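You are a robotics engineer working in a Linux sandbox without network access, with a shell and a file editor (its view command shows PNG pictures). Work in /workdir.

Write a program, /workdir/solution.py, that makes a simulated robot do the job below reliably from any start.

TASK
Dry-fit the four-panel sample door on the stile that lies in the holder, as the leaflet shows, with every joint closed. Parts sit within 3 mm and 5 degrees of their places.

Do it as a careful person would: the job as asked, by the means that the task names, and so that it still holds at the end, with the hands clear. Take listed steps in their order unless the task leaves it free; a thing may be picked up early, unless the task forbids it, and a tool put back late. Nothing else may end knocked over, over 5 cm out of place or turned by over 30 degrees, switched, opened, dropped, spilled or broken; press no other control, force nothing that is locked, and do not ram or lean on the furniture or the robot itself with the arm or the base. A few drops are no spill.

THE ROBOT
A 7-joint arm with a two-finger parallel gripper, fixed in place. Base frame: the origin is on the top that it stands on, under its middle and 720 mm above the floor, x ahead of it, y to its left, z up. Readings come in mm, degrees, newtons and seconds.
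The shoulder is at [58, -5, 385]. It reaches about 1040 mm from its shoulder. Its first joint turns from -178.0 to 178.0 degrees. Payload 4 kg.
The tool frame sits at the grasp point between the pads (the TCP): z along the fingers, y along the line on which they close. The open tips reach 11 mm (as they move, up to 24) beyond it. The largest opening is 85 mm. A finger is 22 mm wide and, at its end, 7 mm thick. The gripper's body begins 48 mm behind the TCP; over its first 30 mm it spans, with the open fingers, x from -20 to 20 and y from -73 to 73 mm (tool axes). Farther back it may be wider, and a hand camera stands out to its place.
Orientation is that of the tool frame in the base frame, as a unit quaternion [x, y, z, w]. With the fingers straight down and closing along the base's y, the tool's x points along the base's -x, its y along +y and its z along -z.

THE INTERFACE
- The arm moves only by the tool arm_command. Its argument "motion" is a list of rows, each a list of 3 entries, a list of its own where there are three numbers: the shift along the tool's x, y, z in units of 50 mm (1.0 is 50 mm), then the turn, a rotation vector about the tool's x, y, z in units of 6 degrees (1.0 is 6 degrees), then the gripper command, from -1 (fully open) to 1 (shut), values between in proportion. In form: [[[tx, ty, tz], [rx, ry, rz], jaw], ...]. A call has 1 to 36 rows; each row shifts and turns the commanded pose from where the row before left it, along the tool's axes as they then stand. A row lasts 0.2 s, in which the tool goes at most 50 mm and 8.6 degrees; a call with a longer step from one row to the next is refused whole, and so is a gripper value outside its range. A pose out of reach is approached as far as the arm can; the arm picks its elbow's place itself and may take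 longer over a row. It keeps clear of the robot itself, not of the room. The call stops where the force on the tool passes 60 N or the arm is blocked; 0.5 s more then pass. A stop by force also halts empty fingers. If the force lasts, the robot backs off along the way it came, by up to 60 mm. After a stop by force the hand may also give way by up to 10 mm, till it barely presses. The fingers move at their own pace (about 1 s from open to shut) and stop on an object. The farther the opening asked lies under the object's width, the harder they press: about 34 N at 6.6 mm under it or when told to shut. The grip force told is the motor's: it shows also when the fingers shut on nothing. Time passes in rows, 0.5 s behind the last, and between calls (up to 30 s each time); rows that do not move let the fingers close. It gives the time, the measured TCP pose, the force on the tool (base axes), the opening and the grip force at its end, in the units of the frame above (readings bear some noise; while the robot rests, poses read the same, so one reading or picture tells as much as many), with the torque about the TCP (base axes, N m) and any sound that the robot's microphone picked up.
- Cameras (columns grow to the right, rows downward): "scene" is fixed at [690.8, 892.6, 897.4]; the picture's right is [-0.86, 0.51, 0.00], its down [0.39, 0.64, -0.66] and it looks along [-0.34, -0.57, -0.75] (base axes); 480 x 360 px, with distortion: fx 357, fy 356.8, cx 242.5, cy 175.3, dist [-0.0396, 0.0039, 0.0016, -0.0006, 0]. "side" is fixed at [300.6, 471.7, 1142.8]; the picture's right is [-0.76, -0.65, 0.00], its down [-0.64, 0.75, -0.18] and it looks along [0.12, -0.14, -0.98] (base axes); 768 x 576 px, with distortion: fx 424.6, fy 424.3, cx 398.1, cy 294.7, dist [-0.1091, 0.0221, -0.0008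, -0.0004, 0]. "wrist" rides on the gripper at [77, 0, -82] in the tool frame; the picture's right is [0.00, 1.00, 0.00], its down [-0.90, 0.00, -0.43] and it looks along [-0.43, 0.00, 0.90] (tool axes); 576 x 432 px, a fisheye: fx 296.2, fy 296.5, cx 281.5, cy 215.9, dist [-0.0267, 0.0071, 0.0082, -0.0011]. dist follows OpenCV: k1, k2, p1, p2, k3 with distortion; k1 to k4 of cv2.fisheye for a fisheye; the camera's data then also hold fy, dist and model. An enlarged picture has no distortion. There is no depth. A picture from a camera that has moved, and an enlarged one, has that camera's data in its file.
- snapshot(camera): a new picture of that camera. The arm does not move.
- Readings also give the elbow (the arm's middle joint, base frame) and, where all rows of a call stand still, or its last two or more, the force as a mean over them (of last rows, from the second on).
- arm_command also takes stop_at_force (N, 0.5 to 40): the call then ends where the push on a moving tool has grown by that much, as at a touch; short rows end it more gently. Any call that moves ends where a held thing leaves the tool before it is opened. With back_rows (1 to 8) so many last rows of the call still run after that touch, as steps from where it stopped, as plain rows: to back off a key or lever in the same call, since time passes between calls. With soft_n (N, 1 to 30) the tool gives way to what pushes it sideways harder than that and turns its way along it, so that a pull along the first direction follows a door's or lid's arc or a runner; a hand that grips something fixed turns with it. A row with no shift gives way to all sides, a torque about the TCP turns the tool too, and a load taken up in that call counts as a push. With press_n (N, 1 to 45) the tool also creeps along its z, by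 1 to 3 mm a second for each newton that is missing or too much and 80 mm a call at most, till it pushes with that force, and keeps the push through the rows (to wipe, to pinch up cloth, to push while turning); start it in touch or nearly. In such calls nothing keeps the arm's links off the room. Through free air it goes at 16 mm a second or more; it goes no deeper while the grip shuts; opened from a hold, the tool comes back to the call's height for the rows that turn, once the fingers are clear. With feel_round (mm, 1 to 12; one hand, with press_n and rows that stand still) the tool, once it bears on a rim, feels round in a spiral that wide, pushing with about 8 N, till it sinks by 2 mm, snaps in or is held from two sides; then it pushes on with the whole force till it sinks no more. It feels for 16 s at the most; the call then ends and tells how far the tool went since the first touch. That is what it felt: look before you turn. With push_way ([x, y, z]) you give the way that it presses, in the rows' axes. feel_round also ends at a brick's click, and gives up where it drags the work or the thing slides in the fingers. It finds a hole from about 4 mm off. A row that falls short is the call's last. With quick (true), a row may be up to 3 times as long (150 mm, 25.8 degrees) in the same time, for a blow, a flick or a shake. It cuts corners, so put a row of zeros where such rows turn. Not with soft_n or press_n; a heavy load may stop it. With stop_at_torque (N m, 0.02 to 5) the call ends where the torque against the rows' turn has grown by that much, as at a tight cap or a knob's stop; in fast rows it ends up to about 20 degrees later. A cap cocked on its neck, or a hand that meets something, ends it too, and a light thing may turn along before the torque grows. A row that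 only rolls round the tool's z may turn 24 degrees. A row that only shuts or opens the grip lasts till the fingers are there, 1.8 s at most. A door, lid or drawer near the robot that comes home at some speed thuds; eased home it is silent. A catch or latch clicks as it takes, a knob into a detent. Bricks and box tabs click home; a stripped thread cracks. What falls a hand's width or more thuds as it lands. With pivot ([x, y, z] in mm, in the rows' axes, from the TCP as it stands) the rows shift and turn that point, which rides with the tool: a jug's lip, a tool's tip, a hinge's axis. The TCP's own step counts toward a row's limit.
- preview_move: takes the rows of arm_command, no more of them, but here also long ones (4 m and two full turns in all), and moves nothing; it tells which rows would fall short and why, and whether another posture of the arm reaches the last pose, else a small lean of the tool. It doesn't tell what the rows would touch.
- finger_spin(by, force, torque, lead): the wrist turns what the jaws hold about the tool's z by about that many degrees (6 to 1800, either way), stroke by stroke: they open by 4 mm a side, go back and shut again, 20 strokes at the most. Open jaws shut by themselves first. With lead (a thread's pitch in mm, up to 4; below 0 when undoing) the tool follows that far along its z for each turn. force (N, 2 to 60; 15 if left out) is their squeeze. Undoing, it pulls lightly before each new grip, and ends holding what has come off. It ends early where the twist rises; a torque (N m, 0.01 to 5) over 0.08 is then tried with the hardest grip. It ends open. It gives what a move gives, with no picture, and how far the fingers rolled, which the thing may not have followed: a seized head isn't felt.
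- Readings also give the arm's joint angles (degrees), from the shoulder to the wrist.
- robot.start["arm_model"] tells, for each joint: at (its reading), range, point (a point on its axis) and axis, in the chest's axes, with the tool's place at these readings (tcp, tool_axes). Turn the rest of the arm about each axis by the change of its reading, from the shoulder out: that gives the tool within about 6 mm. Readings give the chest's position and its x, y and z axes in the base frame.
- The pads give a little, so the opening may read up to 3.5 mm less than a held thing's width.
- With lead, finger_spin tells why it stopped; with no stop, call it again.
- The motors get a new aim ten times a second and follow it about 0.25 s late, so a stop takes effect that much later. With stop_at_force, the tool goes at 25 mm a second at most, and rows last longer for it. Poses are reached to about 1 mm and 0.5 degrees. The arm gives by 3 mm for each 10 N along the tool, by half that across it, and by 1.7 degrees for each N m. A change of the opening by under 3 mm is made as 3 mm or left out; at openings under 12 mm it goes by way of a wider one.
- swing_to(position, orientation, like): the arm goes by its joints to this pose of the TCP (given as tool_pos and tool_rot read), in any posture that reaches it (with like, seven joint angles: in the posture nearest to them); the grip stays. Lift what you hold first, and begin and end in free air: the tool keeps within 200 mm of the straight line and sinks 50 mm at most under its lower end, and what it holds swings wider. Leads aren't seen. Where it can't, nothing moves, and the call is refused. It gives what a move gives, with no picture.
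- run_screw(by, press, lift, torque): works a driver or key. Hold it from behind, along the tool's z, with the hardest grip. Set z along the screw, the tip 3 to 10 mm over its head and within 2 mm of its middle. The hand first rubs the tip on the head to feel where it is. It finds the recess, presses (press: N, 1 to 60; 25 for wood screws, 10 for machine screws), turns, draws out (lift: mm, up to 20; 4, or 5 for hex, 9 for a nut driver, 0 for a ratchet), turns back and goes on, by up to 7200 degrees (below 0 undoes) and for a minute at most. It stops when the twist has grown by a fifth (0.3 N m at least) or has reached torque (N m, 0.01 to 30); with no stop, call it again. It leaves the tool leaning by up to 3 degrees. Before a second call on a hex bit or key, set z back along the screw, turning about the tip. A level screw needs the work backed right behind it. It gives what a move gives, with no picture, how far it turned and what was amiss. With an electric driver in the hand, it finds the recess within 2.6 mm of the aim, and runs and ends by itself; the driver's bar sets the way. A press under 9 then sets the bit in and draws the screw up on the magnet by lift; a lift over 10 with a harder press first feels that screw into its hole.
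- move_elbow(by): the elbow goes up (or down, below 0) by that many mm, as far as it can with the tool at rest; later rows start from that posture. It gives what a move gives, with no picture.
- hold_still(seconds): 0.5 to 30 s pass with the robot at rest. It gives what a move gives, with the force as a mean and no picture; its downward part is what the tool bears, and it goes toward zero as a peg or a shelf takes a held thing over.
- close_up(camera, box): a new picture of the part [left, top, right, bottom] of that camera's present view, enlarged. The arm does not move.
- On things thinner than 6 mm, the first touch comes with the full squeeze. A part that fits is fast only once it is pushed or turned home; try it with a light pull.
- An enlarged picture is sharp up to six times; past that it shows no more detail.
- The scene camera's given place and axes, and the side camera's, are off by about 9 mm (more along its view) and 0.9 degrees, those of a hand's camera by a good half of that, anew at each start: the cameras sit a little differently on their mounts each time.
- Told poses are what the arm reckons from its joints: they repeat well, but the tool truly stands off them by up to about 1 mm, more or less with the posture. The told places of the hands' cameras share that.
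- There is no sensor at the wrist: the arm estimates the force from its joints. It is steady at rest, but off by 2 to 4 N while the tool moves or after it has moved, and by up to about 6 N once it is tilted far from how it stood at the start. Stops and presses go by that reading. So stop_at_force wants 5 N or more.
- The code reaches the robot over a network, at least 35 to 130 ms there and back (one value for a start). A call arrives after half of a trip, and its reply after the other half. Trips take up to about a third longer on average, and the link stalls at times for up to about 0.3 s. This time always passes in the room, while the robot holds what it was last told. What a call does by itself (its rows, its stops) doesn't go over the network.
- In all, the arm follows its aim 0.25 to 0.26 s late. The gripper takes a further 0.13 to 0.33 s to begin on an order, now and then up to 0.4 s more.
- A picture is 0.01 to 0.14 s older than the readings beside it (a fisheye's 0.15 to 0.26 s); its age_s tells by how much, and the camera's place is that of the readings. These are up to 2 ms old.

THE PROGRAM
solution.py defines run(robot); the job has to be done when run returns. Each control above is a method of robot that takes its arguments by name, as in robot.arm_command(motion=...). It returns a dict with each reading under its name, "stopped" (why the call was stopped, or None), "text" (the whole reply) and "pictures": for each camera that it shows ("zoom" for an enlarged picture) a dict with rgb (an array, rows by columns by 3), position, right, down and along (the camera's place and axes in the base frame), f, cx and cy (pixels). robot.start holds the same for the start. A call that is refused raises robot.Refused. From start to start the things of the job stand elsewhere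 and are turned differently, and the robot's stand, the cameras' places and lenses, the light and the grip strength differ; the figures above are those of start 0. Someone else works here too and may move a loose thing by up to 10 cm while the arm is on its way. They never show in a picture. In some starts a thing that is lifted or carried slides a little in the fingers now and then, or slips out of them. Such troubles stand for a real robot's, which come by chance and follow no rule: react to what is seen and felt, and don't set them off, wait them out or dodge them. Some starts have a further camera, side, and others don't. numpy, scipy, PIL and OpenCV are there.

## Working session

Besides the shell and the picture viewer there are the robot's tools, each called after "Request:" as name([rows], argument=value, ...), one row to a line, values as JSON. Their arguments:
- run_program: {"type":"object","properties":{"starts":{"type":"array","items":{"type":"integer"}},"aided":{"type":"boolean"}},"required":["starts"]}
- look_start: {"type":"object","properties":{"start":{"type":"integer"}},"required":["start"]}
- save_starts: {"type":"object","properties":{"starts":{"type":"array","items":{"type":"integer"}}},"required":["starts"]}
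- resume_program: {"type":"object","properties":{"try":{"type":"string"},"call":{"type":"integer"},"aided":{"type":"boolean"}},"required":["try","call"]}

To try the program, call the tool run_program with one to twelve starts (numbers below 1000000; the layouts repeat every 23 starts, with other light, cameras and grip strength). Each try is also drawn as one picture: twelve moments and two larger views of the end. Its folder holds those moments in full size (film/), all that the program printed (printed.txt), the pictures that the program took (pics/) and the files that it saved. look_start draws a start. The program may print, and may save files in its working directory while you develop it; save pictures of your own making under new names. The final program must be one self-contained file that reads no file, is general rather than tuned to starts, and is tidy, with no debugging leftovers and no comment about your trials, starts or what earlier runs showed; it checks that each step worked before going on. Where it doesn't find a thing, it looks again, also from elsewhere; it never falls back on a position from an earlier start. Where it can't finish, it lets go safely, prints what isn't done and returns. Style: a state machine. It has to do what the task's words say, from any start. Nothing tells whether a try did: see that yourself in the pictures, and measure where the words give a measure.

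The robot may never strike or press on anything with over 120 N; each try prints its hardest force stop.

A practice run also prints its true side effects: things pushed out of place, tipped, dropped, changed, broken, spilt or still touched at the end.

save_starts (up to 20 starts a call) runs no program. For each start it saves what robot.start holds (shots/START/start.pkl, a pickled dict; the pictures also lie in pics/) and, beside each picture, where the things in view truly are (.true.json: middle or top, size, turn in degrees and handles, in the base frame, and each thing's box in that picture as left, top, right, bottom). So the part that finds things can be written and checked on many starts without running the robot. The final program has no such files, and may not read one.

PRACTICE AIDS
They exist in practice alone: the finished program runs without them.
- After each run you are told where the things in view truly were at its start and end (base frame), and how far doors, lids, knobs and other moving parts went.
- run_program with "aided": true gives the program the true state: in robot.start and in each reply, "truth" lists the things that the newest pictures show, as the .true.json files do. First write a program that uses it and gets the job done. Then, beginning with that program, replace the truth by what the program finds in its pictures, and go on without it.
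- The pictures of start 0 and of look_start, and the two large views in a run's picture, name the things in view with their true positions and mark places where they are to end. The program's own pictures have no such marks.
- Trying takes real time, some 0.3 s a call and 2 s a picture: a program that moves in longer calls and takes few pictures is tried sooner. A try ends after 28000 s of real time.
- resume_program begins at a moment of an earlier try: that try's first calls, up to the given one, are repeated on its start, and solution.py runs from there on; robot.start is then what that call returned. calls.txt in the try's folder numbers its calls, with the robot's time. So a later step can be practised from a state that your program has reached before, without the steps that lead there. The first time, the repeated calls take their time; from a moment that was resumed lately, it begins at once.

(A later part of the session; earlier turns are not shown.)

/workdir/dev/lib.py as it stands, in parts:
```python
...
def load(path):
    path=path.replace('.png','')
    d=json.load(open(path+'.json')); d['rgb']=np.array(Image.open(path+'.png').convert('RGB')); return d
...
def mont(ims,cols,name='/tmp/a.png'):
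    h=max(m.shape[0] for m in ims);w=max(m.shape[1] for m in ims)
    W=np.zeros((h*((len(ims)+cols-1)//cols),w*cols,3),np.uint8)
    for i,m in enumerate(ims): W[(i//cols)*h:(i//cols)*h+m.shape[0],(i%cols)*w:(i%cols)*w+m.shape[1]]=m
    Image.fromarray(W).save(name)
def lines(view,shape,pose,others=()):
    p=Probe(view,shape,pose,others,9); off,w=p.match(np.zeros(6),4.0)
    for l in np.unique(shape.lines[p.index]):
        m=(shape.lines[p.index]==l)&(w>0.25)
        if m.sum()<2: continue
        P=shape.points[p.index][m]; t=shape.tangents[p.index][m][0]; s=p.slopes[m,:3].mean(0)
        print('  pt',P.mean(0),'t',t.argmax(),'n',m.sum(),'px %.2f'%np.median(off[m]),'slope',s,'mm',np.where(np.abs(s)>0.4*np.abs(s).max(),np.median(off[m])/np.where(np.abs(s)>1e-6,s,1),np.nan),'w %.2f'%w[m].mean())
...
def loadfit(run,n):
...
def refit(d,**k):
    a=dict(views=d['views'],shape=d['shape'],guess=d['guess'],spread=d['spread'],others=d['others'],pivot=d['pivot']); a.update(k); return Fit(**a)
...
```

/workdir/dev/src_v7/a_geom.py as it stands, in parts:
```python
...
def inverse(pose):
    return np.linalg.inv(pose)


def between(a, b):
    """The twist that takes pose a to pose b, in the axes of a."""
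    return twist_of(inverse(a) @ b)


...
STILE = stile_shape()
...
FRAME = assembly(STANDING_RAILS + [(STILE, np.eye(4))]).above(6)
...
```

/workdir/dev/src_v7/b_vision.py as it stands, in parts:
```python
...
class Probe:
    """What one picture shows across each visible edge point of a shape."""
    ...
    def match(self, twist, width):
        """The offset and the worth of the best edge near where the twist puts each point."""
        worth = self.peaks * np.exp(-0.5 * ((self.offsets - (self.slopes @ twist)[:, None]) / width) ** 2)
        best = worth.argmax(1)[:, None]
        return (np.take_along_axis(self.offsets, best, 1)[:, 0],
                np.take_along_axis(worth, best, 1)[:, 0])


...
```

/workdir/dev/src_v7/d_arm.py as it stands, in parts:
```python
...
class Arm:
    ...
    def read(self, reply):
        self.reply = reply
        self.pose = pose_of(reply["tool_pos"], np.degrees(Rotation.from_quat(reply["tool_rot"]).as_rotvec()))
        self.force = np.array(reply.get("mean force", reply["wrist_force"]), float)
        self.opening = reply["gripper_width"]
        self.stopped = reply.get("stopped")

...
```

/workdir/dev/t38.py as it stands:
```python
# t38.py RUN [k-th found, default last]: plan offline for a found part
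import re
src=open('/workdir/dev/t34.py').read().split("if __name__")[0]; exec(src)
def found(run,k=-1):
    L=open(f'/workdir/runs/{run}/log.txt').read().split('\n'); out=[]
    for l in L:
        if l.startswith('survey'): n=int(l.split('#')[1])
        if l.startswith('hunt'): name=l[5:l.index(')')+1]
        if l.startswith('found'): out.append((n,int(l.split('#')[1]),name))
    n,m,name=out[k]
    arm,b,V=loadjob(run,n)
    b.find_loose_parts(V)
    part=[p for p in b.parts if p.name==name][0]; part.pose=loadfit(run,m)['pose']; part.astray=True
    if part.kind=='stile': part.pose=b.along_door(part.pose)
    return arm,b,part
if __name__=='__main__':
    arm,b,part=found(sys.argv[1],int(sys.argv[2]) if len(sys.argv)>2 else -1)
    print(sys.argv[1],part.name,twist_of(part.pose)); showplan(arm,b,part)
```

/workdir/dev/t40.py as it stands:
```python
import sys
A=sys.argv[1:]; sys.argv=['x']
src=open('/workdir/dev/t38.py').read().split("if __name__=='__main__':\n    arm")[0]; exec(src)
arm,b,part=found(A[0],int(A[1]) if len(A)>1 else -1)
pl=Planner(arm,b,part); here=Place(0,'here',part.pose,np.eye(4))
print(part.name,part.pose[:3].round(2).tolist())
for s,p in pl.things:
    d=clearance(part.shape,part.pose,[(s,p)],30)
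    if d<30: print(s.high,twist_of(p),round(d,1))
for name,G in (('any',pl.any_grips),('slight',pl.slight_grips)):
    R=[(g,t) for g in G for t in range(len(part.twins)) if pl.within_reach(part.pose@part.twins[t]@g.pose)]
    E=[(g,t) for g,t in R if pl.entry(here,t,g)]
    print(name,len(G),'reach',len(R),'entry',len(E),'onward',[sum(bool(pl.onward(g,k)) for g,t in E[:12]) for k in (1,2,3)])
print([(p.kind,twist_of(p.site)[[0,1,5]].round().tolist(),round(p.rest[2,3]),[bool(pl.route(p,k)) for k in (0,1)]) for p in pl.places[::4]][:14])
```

```bash
cd /workdir; python3 dev/t40.py 034_start24 2
```

```text
short panel (step 5) [[0.39, 0.3, -0.87, 382.94], [-0.92, 0.12, -0.37, 725.86], [-0.0, 0.95, 0.32, 14.23]]
[ 65. 110.  20.] [274.62 639.89   0.01   0.45   0.43 113.44] 1.6
any 192 reach 0 entry 0 onward [0, 0, 0]
slight 320 reach 0 entry 0 onward [0, 0, 0]
[('slot', [357.0, 676.0, 113.0], 35, [True, True]), ('slot', [302.0, 652.0, 113.0], 35, [True, True]), ('slot', [247.0, 628.0, 113.0], 35, [True, True]), ('slot', [192.0, 604.0, 113.0], 35, [True, True]), ('slot', [357.0, 676.0, 113.0], 57, [True, True]), ('slot', [302.0, 652.0, 113.0], 57, [True, True]), ('slot', [247.0, 628.0, 113.0], 57, [False, True]), ('slot', [192.0, 604.0, 113.0], 57, [False, True]), ('spot', [357.0, -274.0, 90.0], 8, [False, True]), ('spot', [357.0, -274.0, 150.0], 8, [False, True]), ('spot', [357.0, -274.0, -180.0], 8, [False, True]), ('spot', [357.0, -274.0, -150.0], 8, [False, True]), ('spot', [369.0, -262.0, 120.0], 8, [False, True]), ('spot', [369.0, -262.0, -120.0], 8, [False, True])]
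```

```bash
cd /workdir; ls runs/034_start31/ runs/034_start31/film | grep -v pkl | head -30; grep -n "INDUCE" -A3 runs/034_start29/log.txt | cut -c1-200; grep -n "BLOCKED" runs/034_start23/log.txt | cut -c1-120
```

```text
runs/034_start31/:
calls.txt
film
film.png
log.txt
pics
printed.txt
solution.py

runs/034_start31/film:
00_0s.png
01_39s.png
02_104s.png
03_155s.png
04_220s.png
05_342s.png
06_475s.png
07_739s.png
08_878s.png
09_1038s.png
10_1288s.png
11_1508s.png
532:INDUCE top stile (step 6) 3
533:SHORT [ -6.4 -80.4  52.7   0.4  -0.2  -1.1] [0.32 1.68 0.84] INDUCED DROP at row 3
534-== RECOVER top stile (step 6) 931.2 [52.1, 32.0, 1.9, 102.2, 10.4, 57.4, -145.9]
535-== SURVEY top stile (step 6) 938.6 [52.4, 22.4, 2.2, 91.1, 9.1, 77.9, -142.0]
536-swing [   1.79    2.5     0.    113.83   25.62   77.94 -124.37] [4.6, 2.5, 3.4, 113.9, 25.5, 77.8, -123.6] None [ 0.81 -0.04  0.5  -0.2  -0.01 -0.22]
193:BLOCKED at [ -0.51   0.17 146.46  -0.03   0.84  -0.35] 148.0 [ 0.76 -0.79  5.05]
214:BLOCKED at [ -1.97   0.09 146.67  -0.24   2.38   0.03] 148.0 [0.9  0.   3.63]
235:BLOCKED at [ -1.49   0.99 146.36   0.03   2.71  -0.17] 148.0 [-0.36 -0.28  4.09]
256:BLOCKED at [ -1.48  -0.61 146.6    0.02   2.36  -0.24] 148.0 [0.58 1.59 3.9 ]
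323:BLOCKED at [ -2.19   0.13 146.3    0.54   2.15   0.1 ] 148.0 [0.   0.96 3.39]
344:BLOCKED at [ -1.92   0.07 146.66   0.18   1.85   0.15] 148.0 [-0.86 -1.12  4.08]
361:BLOCKED at [ -0.06   0.88 146.25  -0.11   0.56  -0.04] 148.0 [-0.05 -0.33  3.36]
379:BLOCKED at [ -0.78  -1.05 148.81   0.09   0.02   0.05] 148.0 [-1.21 -0.33  9.8 ]
405:BLOCKED at [ -0.81   0.64 146.32   0.07   1.93   0.1 ] 148.0 [-1.7  -0.45  3.93]
431:BLOCKED at [ -7.39  -0.28 146.6   -0.22   4.73   0.28] 148.0 [-0.37  1.56  2.8 ]
449:BLOCKED at [ -0.39   0.27 146.52   0.13   0.46  -0.  ] 148.0 [0.95 1.53 3.2 ]
467:BLOCKED at [ -0.37   1.72 146.51  -0.04   0.43   0.01] 148.0 [-0.27  0.87  3.52]
488:BLOCKED at [ -0.67  -1.83 149.13   0.12   0.02  -0.07] 148.0 [-1.58  0.7   9.16]
564:BLOCKED at [-0.52 -0.14 84.23 -0.02  0.64  0.11] 85.5 [0.85 1.27 3.81]
584:BLOCKED at [-0.5   0.02 83.87 -0.02  0.61 -0.24] 85.5 [ 0.9  -0.91  5.74]
610:BLOCKED at [-0.08  1.62 77.27  0.34 -0.43 -0.12] 77.5 [-1.3  -0.99  7.99]
```

```bash
cd /workdir; python3 - <<'P'
import glob,re,os
tot=0
for d in sorted(glob.glob('runs/0[1-3]*')):
    f=d+'/log.txt'
    if not os.path.exists(f) or int(d[5:8])<17: continue
    st='';out=[]
    for l in open(f):
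        if l.startswith('=='): st=' '.join(l.split()[1:4])
        if 'held thing left' in l: out.append(st)
    pr=open(d+'/printed.txt').read() if os.path.exists(d+'/printed.txt') else ''
    n=len(re.findall('slipped out',pr))
    tot+=1
    if out or n: print(d[5:],out,n,'OK' if 'is fitted' in pr else 'FAIL')
print(tot)
P
```

```text
032_start25 ['CARRY short panel', 'ALIGN top stile'] 0 FAIL
032_start30 ['CARRY top stile'] 0 OK
032_start33 ['GRASP short panel', 'CARRY short panel', 'CARRY short panel'] 0 FAIL
033_start27 ['CARRY narrow rail'] 0 OK
034_start24 ['CARRY short panel'] 0 FAIL
034_start25 ['GRASP short panel', 'ALIGN top stile'] 0 OK
034_start27 ['CARRY long muntin'] 0 OK
034_start29 ['GRASP long panel'] 0 FAIL
52
```

```bash
cd /workdir; sed -n 160,290p runs/034_start23/log.txt | cut -c1-175 | sed 's/sup \[.*\] score/score/'
```

```text
groove 42.48157114496648
gap [0.6 0.8] 
== CHOOSE wide rail (step 2) 289.2 [10.5, 3.5, -10.2, 120.8, -3.3, 65.2, 160.9]
== APPROACH short panel (step 3) 289.2 [10.5, 3.5, -10.2, 120.8, -3.3, 65.2, 160.9]
plan 26.6 [ 25.   0.  26. 178.  -0.  23.] 1 16.0 open 32.0 aside 0 short 21 seat [265. 180.  79.  -0.   0. -90.] tilts 15.238953599429829 14.99557383655156
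swing [ 55.8   49.8    0.    41.49 -11.37  78.47  46.94] [55.3, 50.1, -1.4, 41.0, -10.0, 78.8, 46.7] None [-0.43  0.53  0.25 -0.03 -0.25 -0.25]
   fit [-1.69 -0.6  -1.11 -0.33 -0.04 -0.16] score 0.97 #47
== GRASP short panel (step 3) 300.6 [54.4, 54.2, -3.1, 56.0, -10.2, 59.8, 49.6]
   fit [ 0.09  0.22 -0.05 -0.17 -0.03  0.03] score 0.91 #48
opening 16.0 force [-2.67  0.94 -0.16] off [-0.21  0.04  0.46  0.05  0.13  0.19]
   fit [-0.01 -0.13  0.55  0.06  0.16 -0.06] score 0.9 #49
   in hand [ 0.02 -0.21  1.11 -0.04  0.29  0.1 ]
== CARRY short panel (step 3) 315.0 [58.2, 67.7, -2.1, 48.4, -10.5, 52.9, 47.9]
== ALIGN short panel (step 3) 325.2 [78.7, 10.8, 34.6, 121.3, 5.5, 60.8, -137.5]
   fit [-0.27  0.74 -0.2   0.    0.33 -0.05] score 0.88 #50
   in hand [-0.26  0.53  0.91 -0.04  0.61  0.06]
   fit [ 0.67 -0.58 -1.08  0.03 -0.02 -0.  ] score 0.96 #51
   fit [ 1.07  2.65 -0.69 -0.03 -0.04  0.07] score 0.97 #52
   fit [ 0.88 -0.9   1.66 -0.16  0.01  0.15] score 0.9 #53
   fit [-0.13  0.12 -0.99  0.08  0.01 -0.16] score 0.94 #54
   in hand [ 0.5  -0.26  1.57 -0.11  0.63  0.05]
      steer [  0.    0.  184.3] [ 0.13  0.15  0.12  0.2  -0.19  0.3 ] [-0.2  1.8  0.7]
== ENTER short panel (step 3) 327.7 [78.0, 12.0, 34.5, 121.8, 4.9, 59.1, -136.8]
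      steer [  0.   0. 156.] [ 0.52  0.59 -0.67  0.19 -0.18  0.38] [-2.3  0.4 -0. ]
      steer [  0.    0.  153.5] [ 0.22 -0.31 -0.07  0.19 -0.18  0.38] [-1.3  1.3 -0.8]
      steer [  0.   0. 151.] [ 0.32 -0.31 -0.17  0.19 -0.18  0.38] [-1.3  2.   0.5]
      steer [  0.    0.  150.1] [ 0.12 -0.41  0.13  0.19 -0.18  0.38] [-0.7  1.4  1. ]
      steer [  0.   0. 150.] [-0.68  0.49 -0.07  0.19 -0.18  0.38] [-0.8  0.3 -0.4]
      steer [  0.    0.  149.9] [ 0.72  0.39  0.23  0.19 -0.18  0.38] [0.3 0.4 0.2]
      steer [  0.    0.  149.8] [ 0.12 -0.51  0.33  0.19 -0.18  0.38] [ 0.2  1.3 -0.4]
      steer [  0.    0.  149.7] [ 0.12 -0.51  0.23  0.19 -0.18  0.38] [ 0.2  1.4 -0.5]
      steer [  0.    0.  147.2] [ 0.44  0.09 -1.89  0.19 -0.68  0.38] [-0.3  0.6  2.3]
      steer [  0.    0.  144.4] [ 0.51 -0.17 -2.06  0.03 -0.84  0.35] [ 0.8 -0.8  5. ]
BLOCKED at [ -0.51   0.17 146.46  -0.03   0.84  -0.35] 148.0 [ 0.76 -0.79  5.05]
== ALIGN short panel (step 3) 344.1 [77.9, 10.8, 33.9, 121.2, 5.6, 60.7, -137.4]
   fit [-0.91  0.9   0.25  0.23  1.57 -0.1 ] score 0.92 #55
   in hand [-0.4   0.64  1.83  0.11  2.2  -0.05]
   fit [ 0.85 -0.46 -1.23  0.04 -0.02  0.01] score 0.94 #56
   fit [ 0.96  2.27 -0.45 -0.03 -0.05  0.06] score 0.97 #57
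   fit [ 0.83 -0.65  1.   -0.02 -0.03 -0.01] score 0.93 #58
   fit [ 0.1  -0.05 -0.4  -0.12  0.09 -0.06] score 0.95 #59
   in hand [ 0.55 -0.06  2.39 -0.02  2.26 -0.12]
      steer [  0.    0.  184.3] [ 0.58  0.36 -0.35  0.4  -0.26  0.1 ] [ 0.6 -0.1 -1.2]
== ENTER short panel (step 3) 346.6 [77.9, 13.2, 33.5, 120.9, 5.3, 60.4, -137.3]
      steer [  0.   0. 156.] [-0.03  0.34  0.55  0.4  -0.26  0.1 ] [-0.4  0.9 -0.3]
      steer [  0.   0. 153.] [ 0.07  0.18  0.1   0.24 -0.27  0.08] [ 0.7  1.4 -2.2]
      steer [  0.    0.  150.5] [-0.03  0.44  0.8   0.4  -0.26  0.1 ] [ 0.5  1.1 -1.2]
      steer [  0.    0.  150.1] [ 0.07  0.18  0.35  0.24 -0.27  0.08] [ 0.5  1.  -0.6]
      steer [  0.    0.  147.2] [ 0.21  0.08 -0.78  0.24 -0.59  0.08] [ 1.4 -0.2  1.8]
      steer [  0.    0.  144.4] [ 0.47 -0.02 -1.45  0.25 -0.75  0.08] [0.9 0.  3.6]
   fit [-0.86  0.08  1.77  0.02  0.62  0.21] score 0.92 #60
   fit [ 0.37 -0.02 -0.98 -0.02  1.02 -0.09] score 0.95 #61
   in hand [ 0.08  0.01  3.2  -0.02  3.9  -0.  ]
   higher end 1.04 [ -1.97   0.09 146.67  -0.24   2.38   0.03]
BLOCKED at [ -1.97   0.09 146.67  -0.24   2.38   0.03] 148.0 [0.9  0.   3.63]
== ALIGN short panel (step 3) 358.7 [75.7, 12.0, 30.7, 120.2, 6.4, 62.0, -138.4]
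   fit [-0.56  0.55  0.04  0.07  0.18 -0.03] score 0.93 #62
   in hand [-0.47  0.56  3.27  0.05  4.08 -0.03]
   fit [ 0.85 -0.43 -0.97  0.03 -0.02  0.01] score 0.98 #63
   fit [ 0.78  1.71 -0.14 -0.03 -0.05  0.05] score 0.97 #64
   fit [ 0.76 -0.6   0.83 -0.03 -0.04  0.  ] score 0.94 #65
   fit [ 0.21 -0.06 -0.66 -0.11  0.13 -0.06] score 0.97 #66
   in hand [ 0.51 -0.1   3.38 -0.09  4.17 -0.09]
      steer [  0.    1.  184.3] [-0.8   0.46  0.39  0.04 -0.12  0.17] [ 0.2  1.1 -0.5]
== ENTER short panel (step 3) 361.1 [76.2, 14.4, 30.4, 120.0, 6.7, 61.4, -139.8]
      steer [  0.   1. 156.] [ 0.1   0.65 -0.01  0.04 -0.12  0.17] [-0.9  1.  -1.1]
      steer [  0.    1.  153.5] [ 0.1   0.74 -0.31  0.04 -0.12  0.17] [-1.   2.6  0. ]
      steer [  0.   1. 151.] [-0.1   0.24 -0.11  0.04 -0.12  0.17] [-2.4  1.7  1.1]
      steer [  0.    1.  150.1] [ 0.1   0.04 -0.01  0.04 -0.12  0.17] [-1.4  1.4  0.5]
      steer [  0.    1.  147.2] [ 0.7  -0.36 -1.    0.05 -0.6   0.17] [-0.6 -1.2  4.9]
      steer [  0.    1.  144.4] [-0.1   0.24 -1.1   0.05 -0.6   0.17] [-0.4 -0.3  4.1]
   fit [-0.16  0.17  1.68  0.03  2.    0.03] score 0.95 #67
   fit [-0.12  0.01 -0.87  0.04  0.1  -0.03] score 0.96 #68
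   in hand [ 0.26  0.08  4.22 -0.02  6.28 -0.09]
   higher end 1.05 [ -1.49   0.99 146.36   0.03   2.71  -0.17]
BLOCKED at [ -1.49   0.99 146.36   0.03   2.71  -0.17] 148.0 [-0.36 -0.28  4.09]
== ALIGN short panel (step 3) 373.0 [76.1, 13.4, 30.0, 119.1, 7.2, 63.2, -140.0]
   fit [-0.72  0.64 -0.01 -0.01  0.04  0.03] score 0.94 #69
   in hand [-0.46  0.71  4.29 -0.03  6.32 -0.06]
   fit [ 0.52 -0.65 -1.14  0.03 -0.01 -0.01] score 0.96 #70
   fit [ 0.68  1.26  0.13 -0.03 -0.05  0.04] score 0.97 #71
   fit [ 0.5  -0.79  0.98 -0.04 -0.08 -0.01] score 0.93 #72
   fit [ 0.46 -0.1  -0.75 -0.18  0.26 -0.07] score 0.95 #73
   in hand [ 0.52 -0.18  4.41 -0.26  6.49 -0.12]
      steer [  0.   -1.  184.3] [-0.02  0.84  0.3   0.35 -0.3   0.33] [0.7 1.1 0.5]
== ENTER short panel (step 3) 375.4 [76.7, 15.9, 29.6, 119.0, 7.2, 63.1, -141.3]
      steer [  0.  -1. 156.] [ 0.08  0.52  0.2   0.35 -0.3   0.33] [-1.1 -0.2 -0.8]
      steer [  0.   -1.  153.3] [-0.02  0.72 -0.7   0.35 -0.3   0.33] [-0.   1.3 -0.5]
      steer [  0.   -1.  150.8] [ 0.94 -0.38  0.14  0.35 -0.46  0.33] [ 0.8  0.6 -2.2]
      steer [  0.   -1.  150.1] [ 0.24 -0.18 -0.47  0.35 -0.46  0.33] [ 0.9  1.7 -1.5]
      steer [  0.   -1.  147.2] [ 0.41 -0.3  -1.26  0.26 -0.71  0.39] [0.2 0.6 2.6]
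      steer [  0.   -1.  144.4] [ 0.07 -0.3  -1.53  0.26 -0.87  0.39] [0.6 1.6 3.9]
   fit [-0.34 -0.16  1.62  0.14  1.16  0.21] score 0.92 #74
   fit [-0.14  0.07 -0.98  0.13  0.33 -0.05] score 0.96 #75
   in hand [ 0.1  -0.27  5.11  0.02  7.98  0.02]
   higher end 0.95 [ -1.48  -0.61 146.6    0.02   2.36  -0.24]
BLOCKED at [ -1.48  -0.61 146.6    0.02   2.36  -0.24] 148.0 [0.58 1.59 3.9 ]
== ALIGN short panel (step 3) 387.4 [76.5, 14.8, 29.4, 118.2, 7.7, 64.7, -141.4]
   fit [-1.11  1.16 -0.04  0.09  0.44 -0.04] score 0.91 #76
   in hand [-1.    0.9   5.22  0.12  8.42 -0.03]
   fit [ 0.75 -0.52 -1.11  0.03 -0.01  0.01] score 0.95 #77
   fit [ 0.54  0.88  0.36 -0.04 -0.05  0.03] score 0.96 #78
   fit [ 0.39 -0.69  1.52  0.18  0.46  0.01] score 0.93 #79
   fit [ 1.02 -0.25 -1.13 -0.44 -0.68 -0.08] score 0.95 #80
   in hand [ 0.44 -0.05  5.39 -0.16  8.2  -0.07]
      steer [  0.9   0.  184.3] [-0.46  0.73 -0.01 -0.02 -0.27  0.39] [-1.1  0.9 -1.6]
      steer [  0.9   0.  184.3] [ 0.24  0.23  0.09 -0.02 -0.27  0.39] [-0.2  0.6 -1.2]
      steer [  0.9   0.  184.3] [-0.06  0.3  -0.31  0.08 -0.27 -0.09] [ 0.1  1.3 -1.2]
== ENTER short panel (step 3) 392.3 [76.9, 17.0, 29.1, 118.1, 8.0, 64.2, -142.0]
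      steer [  0.9   0.  156. ] [ 0.06  0.24 -0.04  0.09 -0.1  -0.17] [-1.8  1.6 -0.9]
      steer [  0.9   0.  153.5] [ 0.16  0.13 -0.44  0.09 -0.1  -0.17] [-1.2  1.2 -1.2]
      steer [  0.9   0.  151. ] [ 0.06  0.13  0.16  0.09 -0.1  -0.17] [-1.   1.2 -0.5]
      steer [  0.9   0.  150.1] [ 0.06  0.23  0.46  0.09 -0.1  -0.17] [-1.2  1.3 -0.1]
      steer [  0.9   0.  147.2] [-0.04  0.03 -0.64  0.09 -0.1  -0.17] [0.  1.8 0.1]
      steer [  0.9   0.  144.4] [-0.04  0.13 -0.54  0.09 -0.1  -0.17] [-1.3  1.2 -0.1]
   fit [-0.57  0.07  0.92  0.25  0.16  0.05] score 0.92 #81
   fit [ 0.16 -0.06 -1.08 -0.07 -0.22 -0.02] score 0.96 #82
   in hand [ 0.01 -0.03  5.3   0.02  8.14 -0.06]
   higher end -3.17 [  0.57  -0.01 144.79   0.09   0.04   0.19]
== LOWER short panel (step 3) 400.5 [75.4, 22.0, 28.2, 121.3, 6.4, 56.5, -141.5]
      steer [  0.    0.  114.8] [ 0.03 -0.11 -0.3  -0.09 -0.04 -0.19] [-0.2 -0.1  1.7]
      steer [ 0.   0.  84.8] [-0.17 -0.42 -0.4  -0.09 -0.04 -0.19] [-1.9  0.1 -0.6]
      steer [ 0.   0.  54.8] [ 0.48 -0.03 -0.05  0.06  0.1  -0.08] [-0.1  1.2 -1. ]
      steer [ 0.  0. 21.] [  0.53  -0.26 -13.42   0.28  -0.63   0.05] [0.1 0.2 0.8]
seated at [-0.53  0.26 34.42 -0.28  0.63 -0.05] [0.1 0.2 0.8] stopped in row 6: the force on the tool changed by as much as was asked; the commanded pose now lies on the row's
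== RELEASE short panel (step 3) 409.7 [70.3, 38.0, 23.6, 126.4, 0.0, 35.5, -138.9]
== INSPECT short panel (step 3) 414.7 [73.8, 29.4, 27.2, 124.0, 3.1, 47.1, -140.1]
swing [ 27.03  16.25   0.   101.63  -9.08  80.21 155.94] [23.6, 16.2, -4.0, 101.7, -8.2, 79.9, 154.8] None [ 0.33 -0.51 -0.15 -0.15 -0.19  0.21]
   fit [ 0.52 -0.24 -0.39  0.09 -0.    0.09] score 0.93 #83
   fit [ 0.38 -0.47  0.18 -0.3  -0.06  0.02] score 0.96 #84
   fit [ 0.78 -0.07  0.38  0.06 -0.13  0.05] score 0.87 #85
```

```bash
cd /workdir; sed -n 296,325p runs/034_start23/log.txt | cut -c1-175 | sed 's/sup \[.*\] score/score/'; cat dev/t31.py; grep -n "mount\|^scene" runs/034_start23/log.txt | cut -c1-200
```

```text
   fit [ 1.16  0.21  0.14 -0.47 -0.08  0.07] score 0.96 #86
== GRASP long panel (step 3) 455.9 [79.3, 65.9, 4.1, 27.4, 4.7, 104.7, -155.2]
   fit [ 0.36  0.28 -0.08 -0.04 -0.07 -0.03] score 0.98 #87
opening 16.0 force [-2.09  0.36  0.5 ] off [-0.04  0.24 -0.81  0.17  0.09 -0.03]
   fit [-0.45  0.45 -0.17 -0.43 -0.01 -0.01] score 0.92 #88
   in hand [-0.17  0.65 -0.89 -0.58  0.08 -0.1 ]
== CARRY long panel (step 3) 470.4 [78.7, 73.4, 1.8, 36.0, 6.1, 89.1, -157.6]
== ALIGN long panel (step 3) 474.8 [68.2, 30.7, 4.2, 88.8, 6.9, 78.5, -156.6]
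   fit [-0.32 -0.01  0.18  0.12  0.68 -0.02] score 0.91 #89
   in hand [-0.5   0.64 -0.71 -0.46  0.75 -0.12]
   fit [ 0.54 -0.21 -1.35  0.   -0.02  0.01] score 0.99 #90
   fit [ 0.73  1.36  0.25 -0.06 -0.01  0.01] score 0.97 #91
   fit [ 0.5  -0.21  1.11 -0.01 -0.1  -0.  ] score 0.92 #92
   fit [ 1.64  0.1  -0.83  0.22 -0.49  0.01] score 0.91 #93
   in hand [ 1.65  0.53 -0.45 -0.25  0.17 -0.11]
      steer [  0.    0.  184.3] [-0.07 -0.31 -0.47 -0.16 -0.21 -0.04] [-1.   0.9 -0.4]
== ENTER long panel (step 3) 477.4 [68.2, 31.6, 4.2, 89.5, 6.8, 77.0, -156.7]
      steer [  0.   0. 156.] [ 0.43 -0.12  0.13 -0.16 -0.21 -0.04] [-0.7  1.   0. ]
      steer [  0.    0.  153.4] [ 0.23 -0.12  0.1  -0.16 -0.21 -0.04] [-1.   0.1 -0.4]
      steer [  0.    0.  150.9] [ 0.23 -0.02 -0.2  -0.16 -0.21 -0.04] [ 0.4  0.9 -0.8]
      steer [  0.    0.  150.1] [ 0.23 -0.02  0.13 -0.16 -0.21 -0.04] [ 0.2  2.4 -2. ]
      steer [  0.    0.  147.2] [ 0.17  0.58 -1.05 -0.16 -0.53 -0.04] [0.5 2.9 1.8]
      steer [  0.    0.  144.4] [ 0.76 -0.26 -1.39 -0.17 -0.71  0.04] [0.  1.  3.4]
   fit [-1.57 -0.5   0.95  0.06  0.86  0.18] score 0.9 #94
   fit [ 1.02  0.15 -0.46  0.3   0.59 -0.04] score 0.91 #95
   in hand [1.1  0.18 0.04 0.11 1.61 0.03]
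   higher end 1.38 [ -2.19   0.13 146.3    0.54   2.15   0.1 ]
BLOCKED at [ -2.19   0.13 146.3    0.54   2.15   0.1 ] 148.0 [0.   0.96 3.39]
== ALIGN long panel (step 3) 489.3 [68.4, 31.3, 4.6, 88.5, 6.5, 78.6, -156.2]
   fit [-1.57  0.61 -0.41 -0.24  0.14 -0.14] score 0.92 #96
exec(open('/workdir/dev/off.py').read())
ims=[]
for a in sys.argv[2:]:
    run,n=a.split(':'); ims+=drawfit(loadfit(run,int(n)))
mont(ims,int(sys.argv[1]))
16:mount [-2.66  4.29  8.34 -0.27  0.48 -0.45] door [264.65 270.27  31.93   0.03   0.02  90.  ] 6
23:mount [-2.6   4.34  8.3  -0.26  0.47 -0.45] door [264.64 270.28  31.93   0.03   0.02  90.  ] 6
37:scene coarse 0.9627857351757694 1919
38:scene [ -1.37 -17.43   5.47  -0.43   0.36  -0.52] 0.8025240031671363 5124
```

```bash
cd /workdir; python3 dev/t31.py 2 034_start23:90 034_start23:91 034_start23:93; python3 -c "
from PIL import Image; im=Image.open('/tmp/a.png'); print(im.size)"
```

```text
(1152, 1152)
```

View /tmp/a.png

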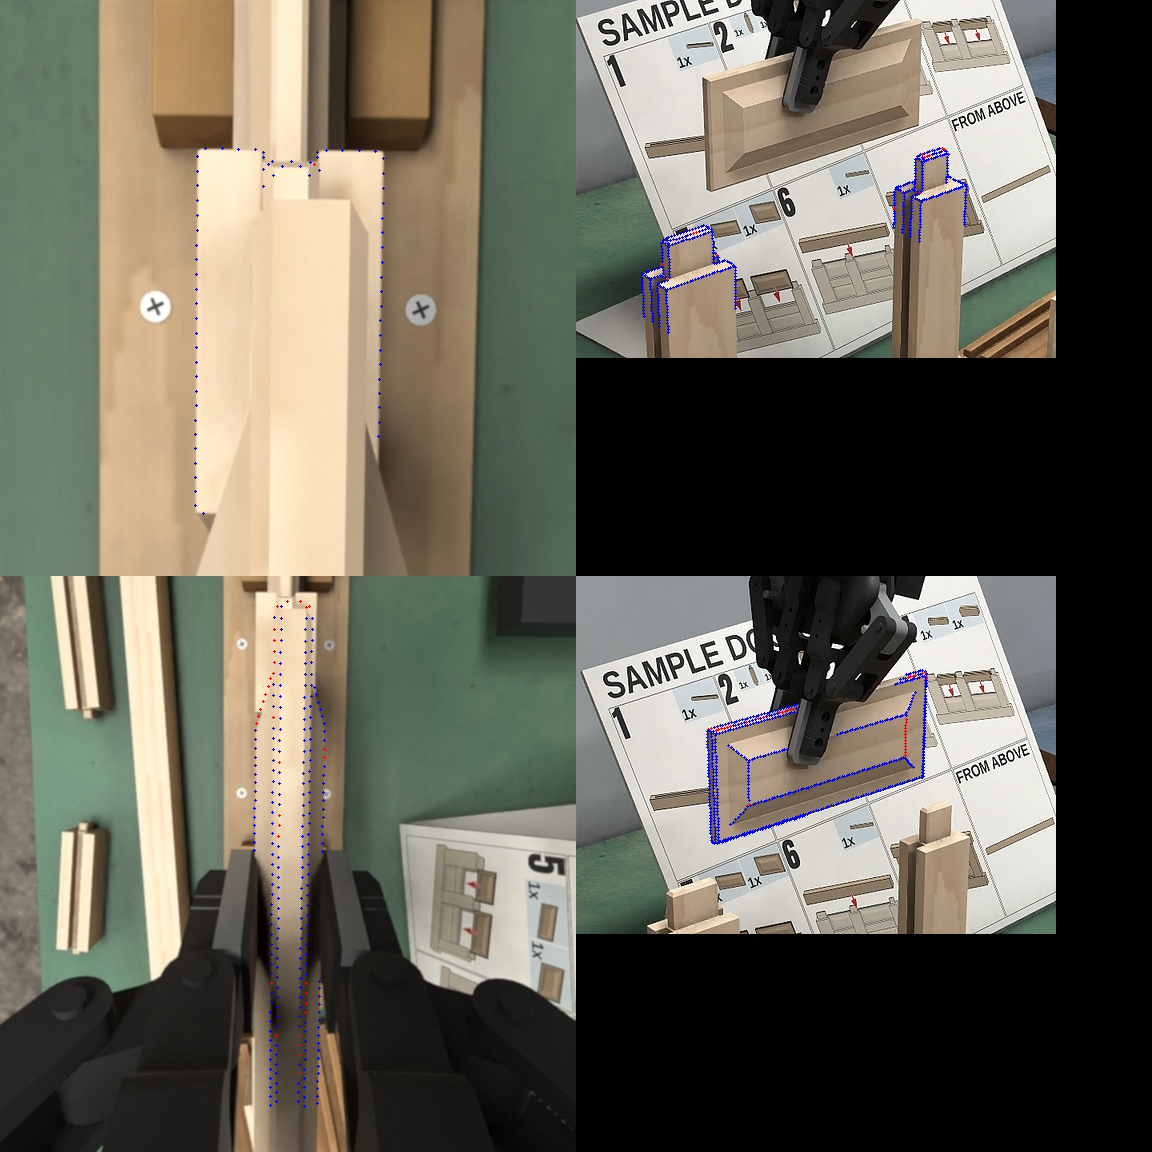

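```bash
cd /workdir; cat > dev/t46.py <<'E'
exec(open('/workdir/dev/off.py').read())
run,n=sys.argv[1].split(':'); d=loadfit(run,int(n)); v=d['views'][-1]
S=4
out=[]
for pose in (d['guess'],d['pose']):
    p=Probe(v,d['shape'],pose,d['others'],4); off,w=p.match(np.zeros(6),1.0)
    lo=(p.pixels.min(0)-10).astype(int); hi=(p.pixels.max(0)+10).astype(int)
    if not out: LO,HI=lo,hi
    im=cv2.resize(v.rgb[LO[1]:HI[1],LO[0]:HI[0]].astype(np.uint8),None,fx=S,fy=S,interpolation=cv2.INTER_CUBIC)
    for uv,ww in list(zip(p.pixels,w))[::3]: cv2.circle(im,tuple(np.rint((uv-LO+.5)*S-.5).astype(int)),1,(0,0,255) if ww>0.2 else (255,0,0),-1)
    out.append(im)
mont(out,1)
print(between(d['guess'],d['pose']))
lines(v,d['shape'],d['pose'],d['others'])
E
python3 dev/t46.py 034_start23:93
```

```text
[ 1.64  0.1  -0.83  0.22 -0.49  0.01]
  pt [-82.     0.    35.25] t 1 n 2 px -0.49 slope [-0.75 -0.    1.45] mm [ 0.65   nan -0.34] w 0.75
  pt [27.3  -2.25 35.25] t 0 n 40 px -0.26 slope [ 0.    0.73 -1.56] mm [  nan -0.36  0.17] w 0.72
  pt [-82.     2.25   0.  ] t 2 n 35 px -0.02 slope [ 1.17 -1.06  0.  ] mm [-0.02  0.02   nan] w 0.83
  pt [ 47.     2.25 -35.25] t 0 n 35 px 0.19 slope [ 0.    0.81 -1.45] mm [  nan  0.24 -0.13] w 0.92
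  pt [19.05  2.25 35.25] t 0 n 42 px 3.06 slope [ 0.    0.73 -1.56] mm [  nan  4.2  -1.97] w 0.66
  pt [82.   -2.25  0.  ] t 2 n 35 px 0.10 slope [ 1.41 -0.97  0.  ] mm [ 0.07 -0.1    nan] w 0.90
  pt [ 82.     0.   -35.25] t 1 n 2 px 0.19 slope [-1.06  0.    1.31] mm [-0.18   nan  0.15] w 0.91
  pt [82.    0.   35.25] t 1 n 2 px 0.06 slope [-0.99  0.    1.45] mm [-0.06   nan  0.04] w 0.91
  pt [82.    2.25  0.  ] t 2 n 35 px 0.09 slope [ 1.41 -0.98  0.  ] mm [ 0.07 -0.1    nan] w 0.79
  pt [-80.5   3.5   0. ] t 2 n 33 px -0.50 slope [ 1.17 -1.06  0.  ] mm [-0.42  0.47   nan] w 0.83
  pt [ -0.     3.5  -33.75] t 0 n 80 px 1.32 slope [ 0.    0.8  -1.42] mm [  nan  1.66 -0.93] w 0.87
  pt [14.57  3.5  33.75] t 0 n 42 px -0.15 slope [-0.    0.73 -1.55] mm [  nan -0.2   0.09] w 0.87
  pt [80.5  3.5  0. ] t 2 n 33 px 0.03 slope [ 1.41 -0.98  0.  ] mm [ 0.02 -0.03   nan] w 0.67
  pt [-66.7    5.75 -19.95] t 0 n 8 px -0.10 slope [ 1.16 -0.51 -0.96] mm [-0.08  0.19  0.1 ] w 0.82
  pt [-66.7    5.75  19.95] t 0 n 8 px -0.07 slope [-0.99  1.14 -0.54] mm [ 0.07 -0.06  0.13] w 0.83
  pt [ 66.7    5.75 -19.95] t 2 n 8 px 0.17 slope [ 0.68 -1.09  1.11] mm [ 0.24 -0.15  0.15] w 0.79
  pt [66.7   5.75 19.95] t 1 n 8 px 0.01 slope [-1.17  0.22  1.26] mm [-0.01   nan  0.01] w 0.86
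  pt [-61.   8.   0.] t 2 n 2 px -0.48 slope [ 1.2  -1.06 -0.  ] mm [-0.4   0.45   nan] w 0.45
  pt [  0.     8.   -14.25] t 0 n 61 px -0.11 slope [ 0.    0.78 -1.46] mm [  nan -0.14  0.08] w 0.82
  pt [-5.44  8.   14.25] t 0 n 43 px -0.10 slope [ 0.    0.75 -1.5 ] mm [  nan -0.14  0.07] w 0.80
  pt [61.  8.  0.] t 2 n 14 px 0.15 slope [ 1.38 -1.    0.  ] mm [ 0.11 -0.15   nan] w 0.52
```

View /tmp/a.png

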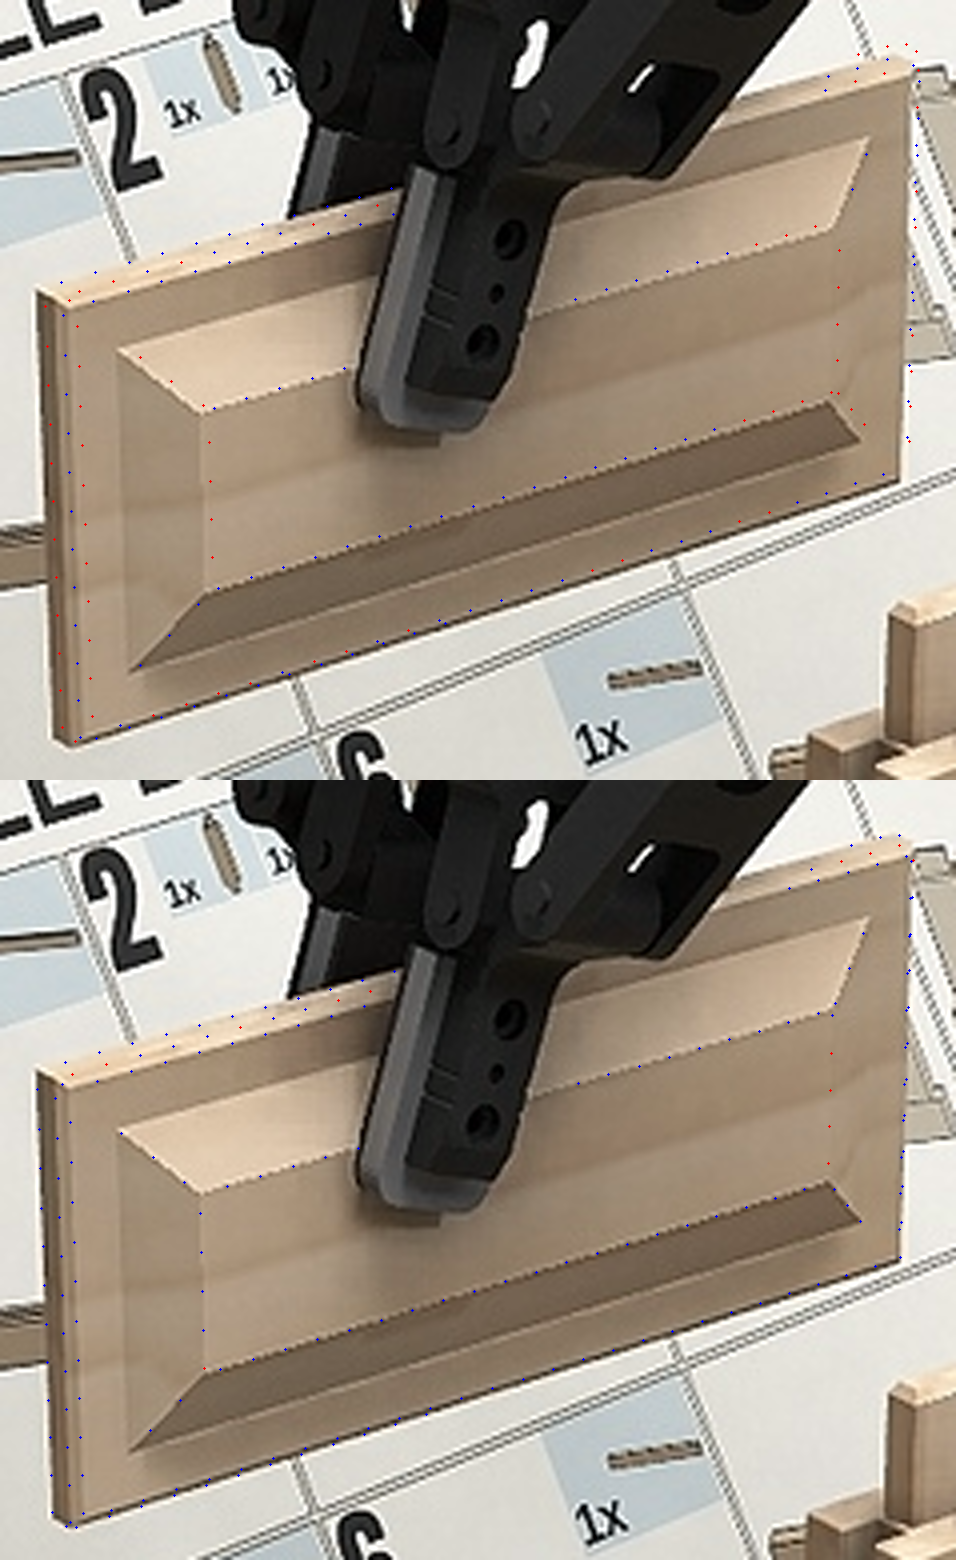

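```bash
cd /workdir; cat > dev/t47.py <<'E'
exec(open('/workdir/dev/off.py').read())
run=sys.argv[1]
for l in open(f'runs/{run}/log.txt'):
    if l.startswith('=='): st=' '.join(l.split()[1:4])
    if l.startswith('   fit') and st.startswith(('ALIGN','INSPECT')):
        n=int(l.split('#')[1]); raw=pickle.load(open(f'/workdir/runs/{run}/fit{n:03d}.pkl','rb'))
        if raw['shape'] in('RAIL_TOPS','FRAME','STILE') and raw['views'][0]['size'][0]==480 and (st,raw['shape'])!=globals().get('prev'):
            prev=(st,raw['shape'])
            d=loadfit(run,n)
            f=refit(d,spread=(1.5,1.5,1.5,0.6,0.6,0.6),shape=FRAME if raw['shape']!='STILE' else STILE)
            v=d['views'][0]; Rv=inverse(v.pose)[:3,:3]@d['guess'][:3,:3]
            print(st,n,raw['shape'],'was',between(d['guess'],d['pose']),'free',between(d['guess'],f.pose),'cam rot',Rv@between(d['guess'],f.pose)[3:],round(f.score,2))
E
python3 dev/t47.py 034_start23 | cut -c1-210
```

```text
ALIGN narrow rail 19 STILE was [ 0.8   0.46  0.1  -0.02 -0.03  0.03] free [ 0.34  0.07  0.26 -0.28 -0.09  0.03] cam rot [-0.16  0.1  -0.22] 0.99
INSPECT narrow rail 23 STILE was [ 0.56  0.01  0.24 -0.02 -0.02  0.01] free [ 0.53 -0.08  0.21 -0.24 -0.1  -0.04] cam rot [-0.12  0.15 -0.18] 0.99
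ALIGN lock rail 30 STILE was [ 0.01  0.16 -0.04 -0.03 -0.04  0.03] free [ 0.02  0.01  0.01 -0.32 -0.06  0.03] cam rot [-0.21  0.1  -0.23] 1.0
INSPECT lock rail 34 STILE was [ 0.11 -0.02  0.19 -0.02 -0.05  0.03] free [ 0.33 -0.31  0.37 -0.25 -0.25 -0.2 ] cam rot [-0.04  0.35 -0.2 ] 0.99
ALIGN wide rail 41 STILE was [ 0.04 -0.14 -0.05 -0.02 -0.02  0.01] free [ 0.1  -0.07 -0.06 -0.26 -0.05  0.03] cam rot [-0.17  0.08 -0.19] 1.0
INSPECT wide rail 45 STILE was [ 0.15 -0.11 -0.03 -0.01 -0.02  0.01] free [ 0.14 -0.22  0.11 -0.18 -0.08  0.04] cam rot [-0.09  0.06 -0.17] 0.99
ALIGN short panel 52 RAIL_TOPS was [ 1.07  2.65 -0.69 -0.03 -0.04  0.07] free [ 0.26  0.4  -0.4  -0.71  0.07  0.41] cam rot [-0.59 -0.15 -0.55] 0.97
INSPECT short panel 84 FRAME was [ 0.38 -0.47  0.18 -0.3  -0.06  0.02] free [ 0.36 -0.78  0.29 -0.54 -0.07  0.11] cam rot [-0.38  0.11 -0.39] 0.96
ALIGN long panel 91 RAIL_TOPS was [ 0.73  1.36  0.25 -0.06 -0.01  0.01] free [ 0.71 -0.52  0.21 -0.73 -0.01  0.03] cam rot [-0.56  0.21 -0.42] 0.98
INSPECT long panel 150 FRAME was [-0.74 -1.48  0.88 -0.3  -0.05 -0.04] free [-0.08 -1.14  0.42 -0.53 -0.13 -0.12] cam rot [-0.33  0.32 -0.31] 0.89
ALIGN short muntin 171 RAIL_TOPS was [ 1.06  2.12 -0.48 -0.03 -0.03  0.05] free [ 0.72  0.49 -0.42 -0.62  0.03  0.26] cam rot [-0.5  -0.04 -0.45] 0.95
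INSPECT short muntin 196 FRAME was [ 0.92  0.38 -0.22 -0.39 -0.04  0.06] free [ 0.68 -0.09 -0.39 -0.73  0.05  0.22] cam rot [-0.59  0.02 -0.48] 0.98
ALIGN long muntin 203 RAIL_TOPS was [ 0.24  0.34  0.74 -0.06 -0.04 -0.01] free [ 0.65 -0.58  0.44 -0.53 -0.11 -0.09] cam rot [-0.34  0.29 -0.32] 0.92
INSPECT long muntin 211 FRAME was [-0.27 -1.39  0.88 -0.35 -0.05  0.01] free [-0.07 -1.53  0.77 -0.54 -0.07  0.  ] cam rot [-0.38  0.19 -0.34] 0.9
ALIGN short panel 218 RAIL_TOPS was [ 0.89  1.42 -0.02 -0.04 -0.03  0.03] free [ 0.72 -0.03  0.13 -0.5  -0.03  0.12] cam rot [-0.37  0.07 -0.35] 0.97
INSPECT short panel 224 FRAME was [ 0.93  0.23 -0.07 -0.34 -0.05  0.04] free [ 0.81 -0.19 -0.35 -0.72  0.01  0.18] cam rot [-0.56  0.07 -0.48] 0.97
ALIGN long panel 231 RAIL_TOPS was [ 0.22  0.55  0.78 -0.03 -0.02 -0.02] free [ 0.62 -0.24  0.5  -0.43 -0.11 -0.11] cam rot [-0.27  0.28 -0.25] 0.95
INSPECT long panel 237 FRAME was [-0.25 -1.23  0.83 -0.38 -0.05  0.03] free [-0.39 -1.92  0.96 -0.61 -0.07  0.08] cam rot [-0.43  0.16 -0.42] 0.82
ALIGN top stile 272 RAIL_TOPS was [ 0.5   0.67  0.63 -0.   -0.05  0.12] free [ 1.22  0.52  0.19 -0.3  -0.13  0.03] cam rot [-0.15  0.12 -0.27] 0.98
INSPECT top stile 280 FRAME was [ 1.04  0.61 -0.53 -0.14 -0.07  0.04] free [ 1.27  0.16 -0.06 -0.37 -0.21  0.04] cam rot [-0.15  0.17 -0.37] 0.99
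```

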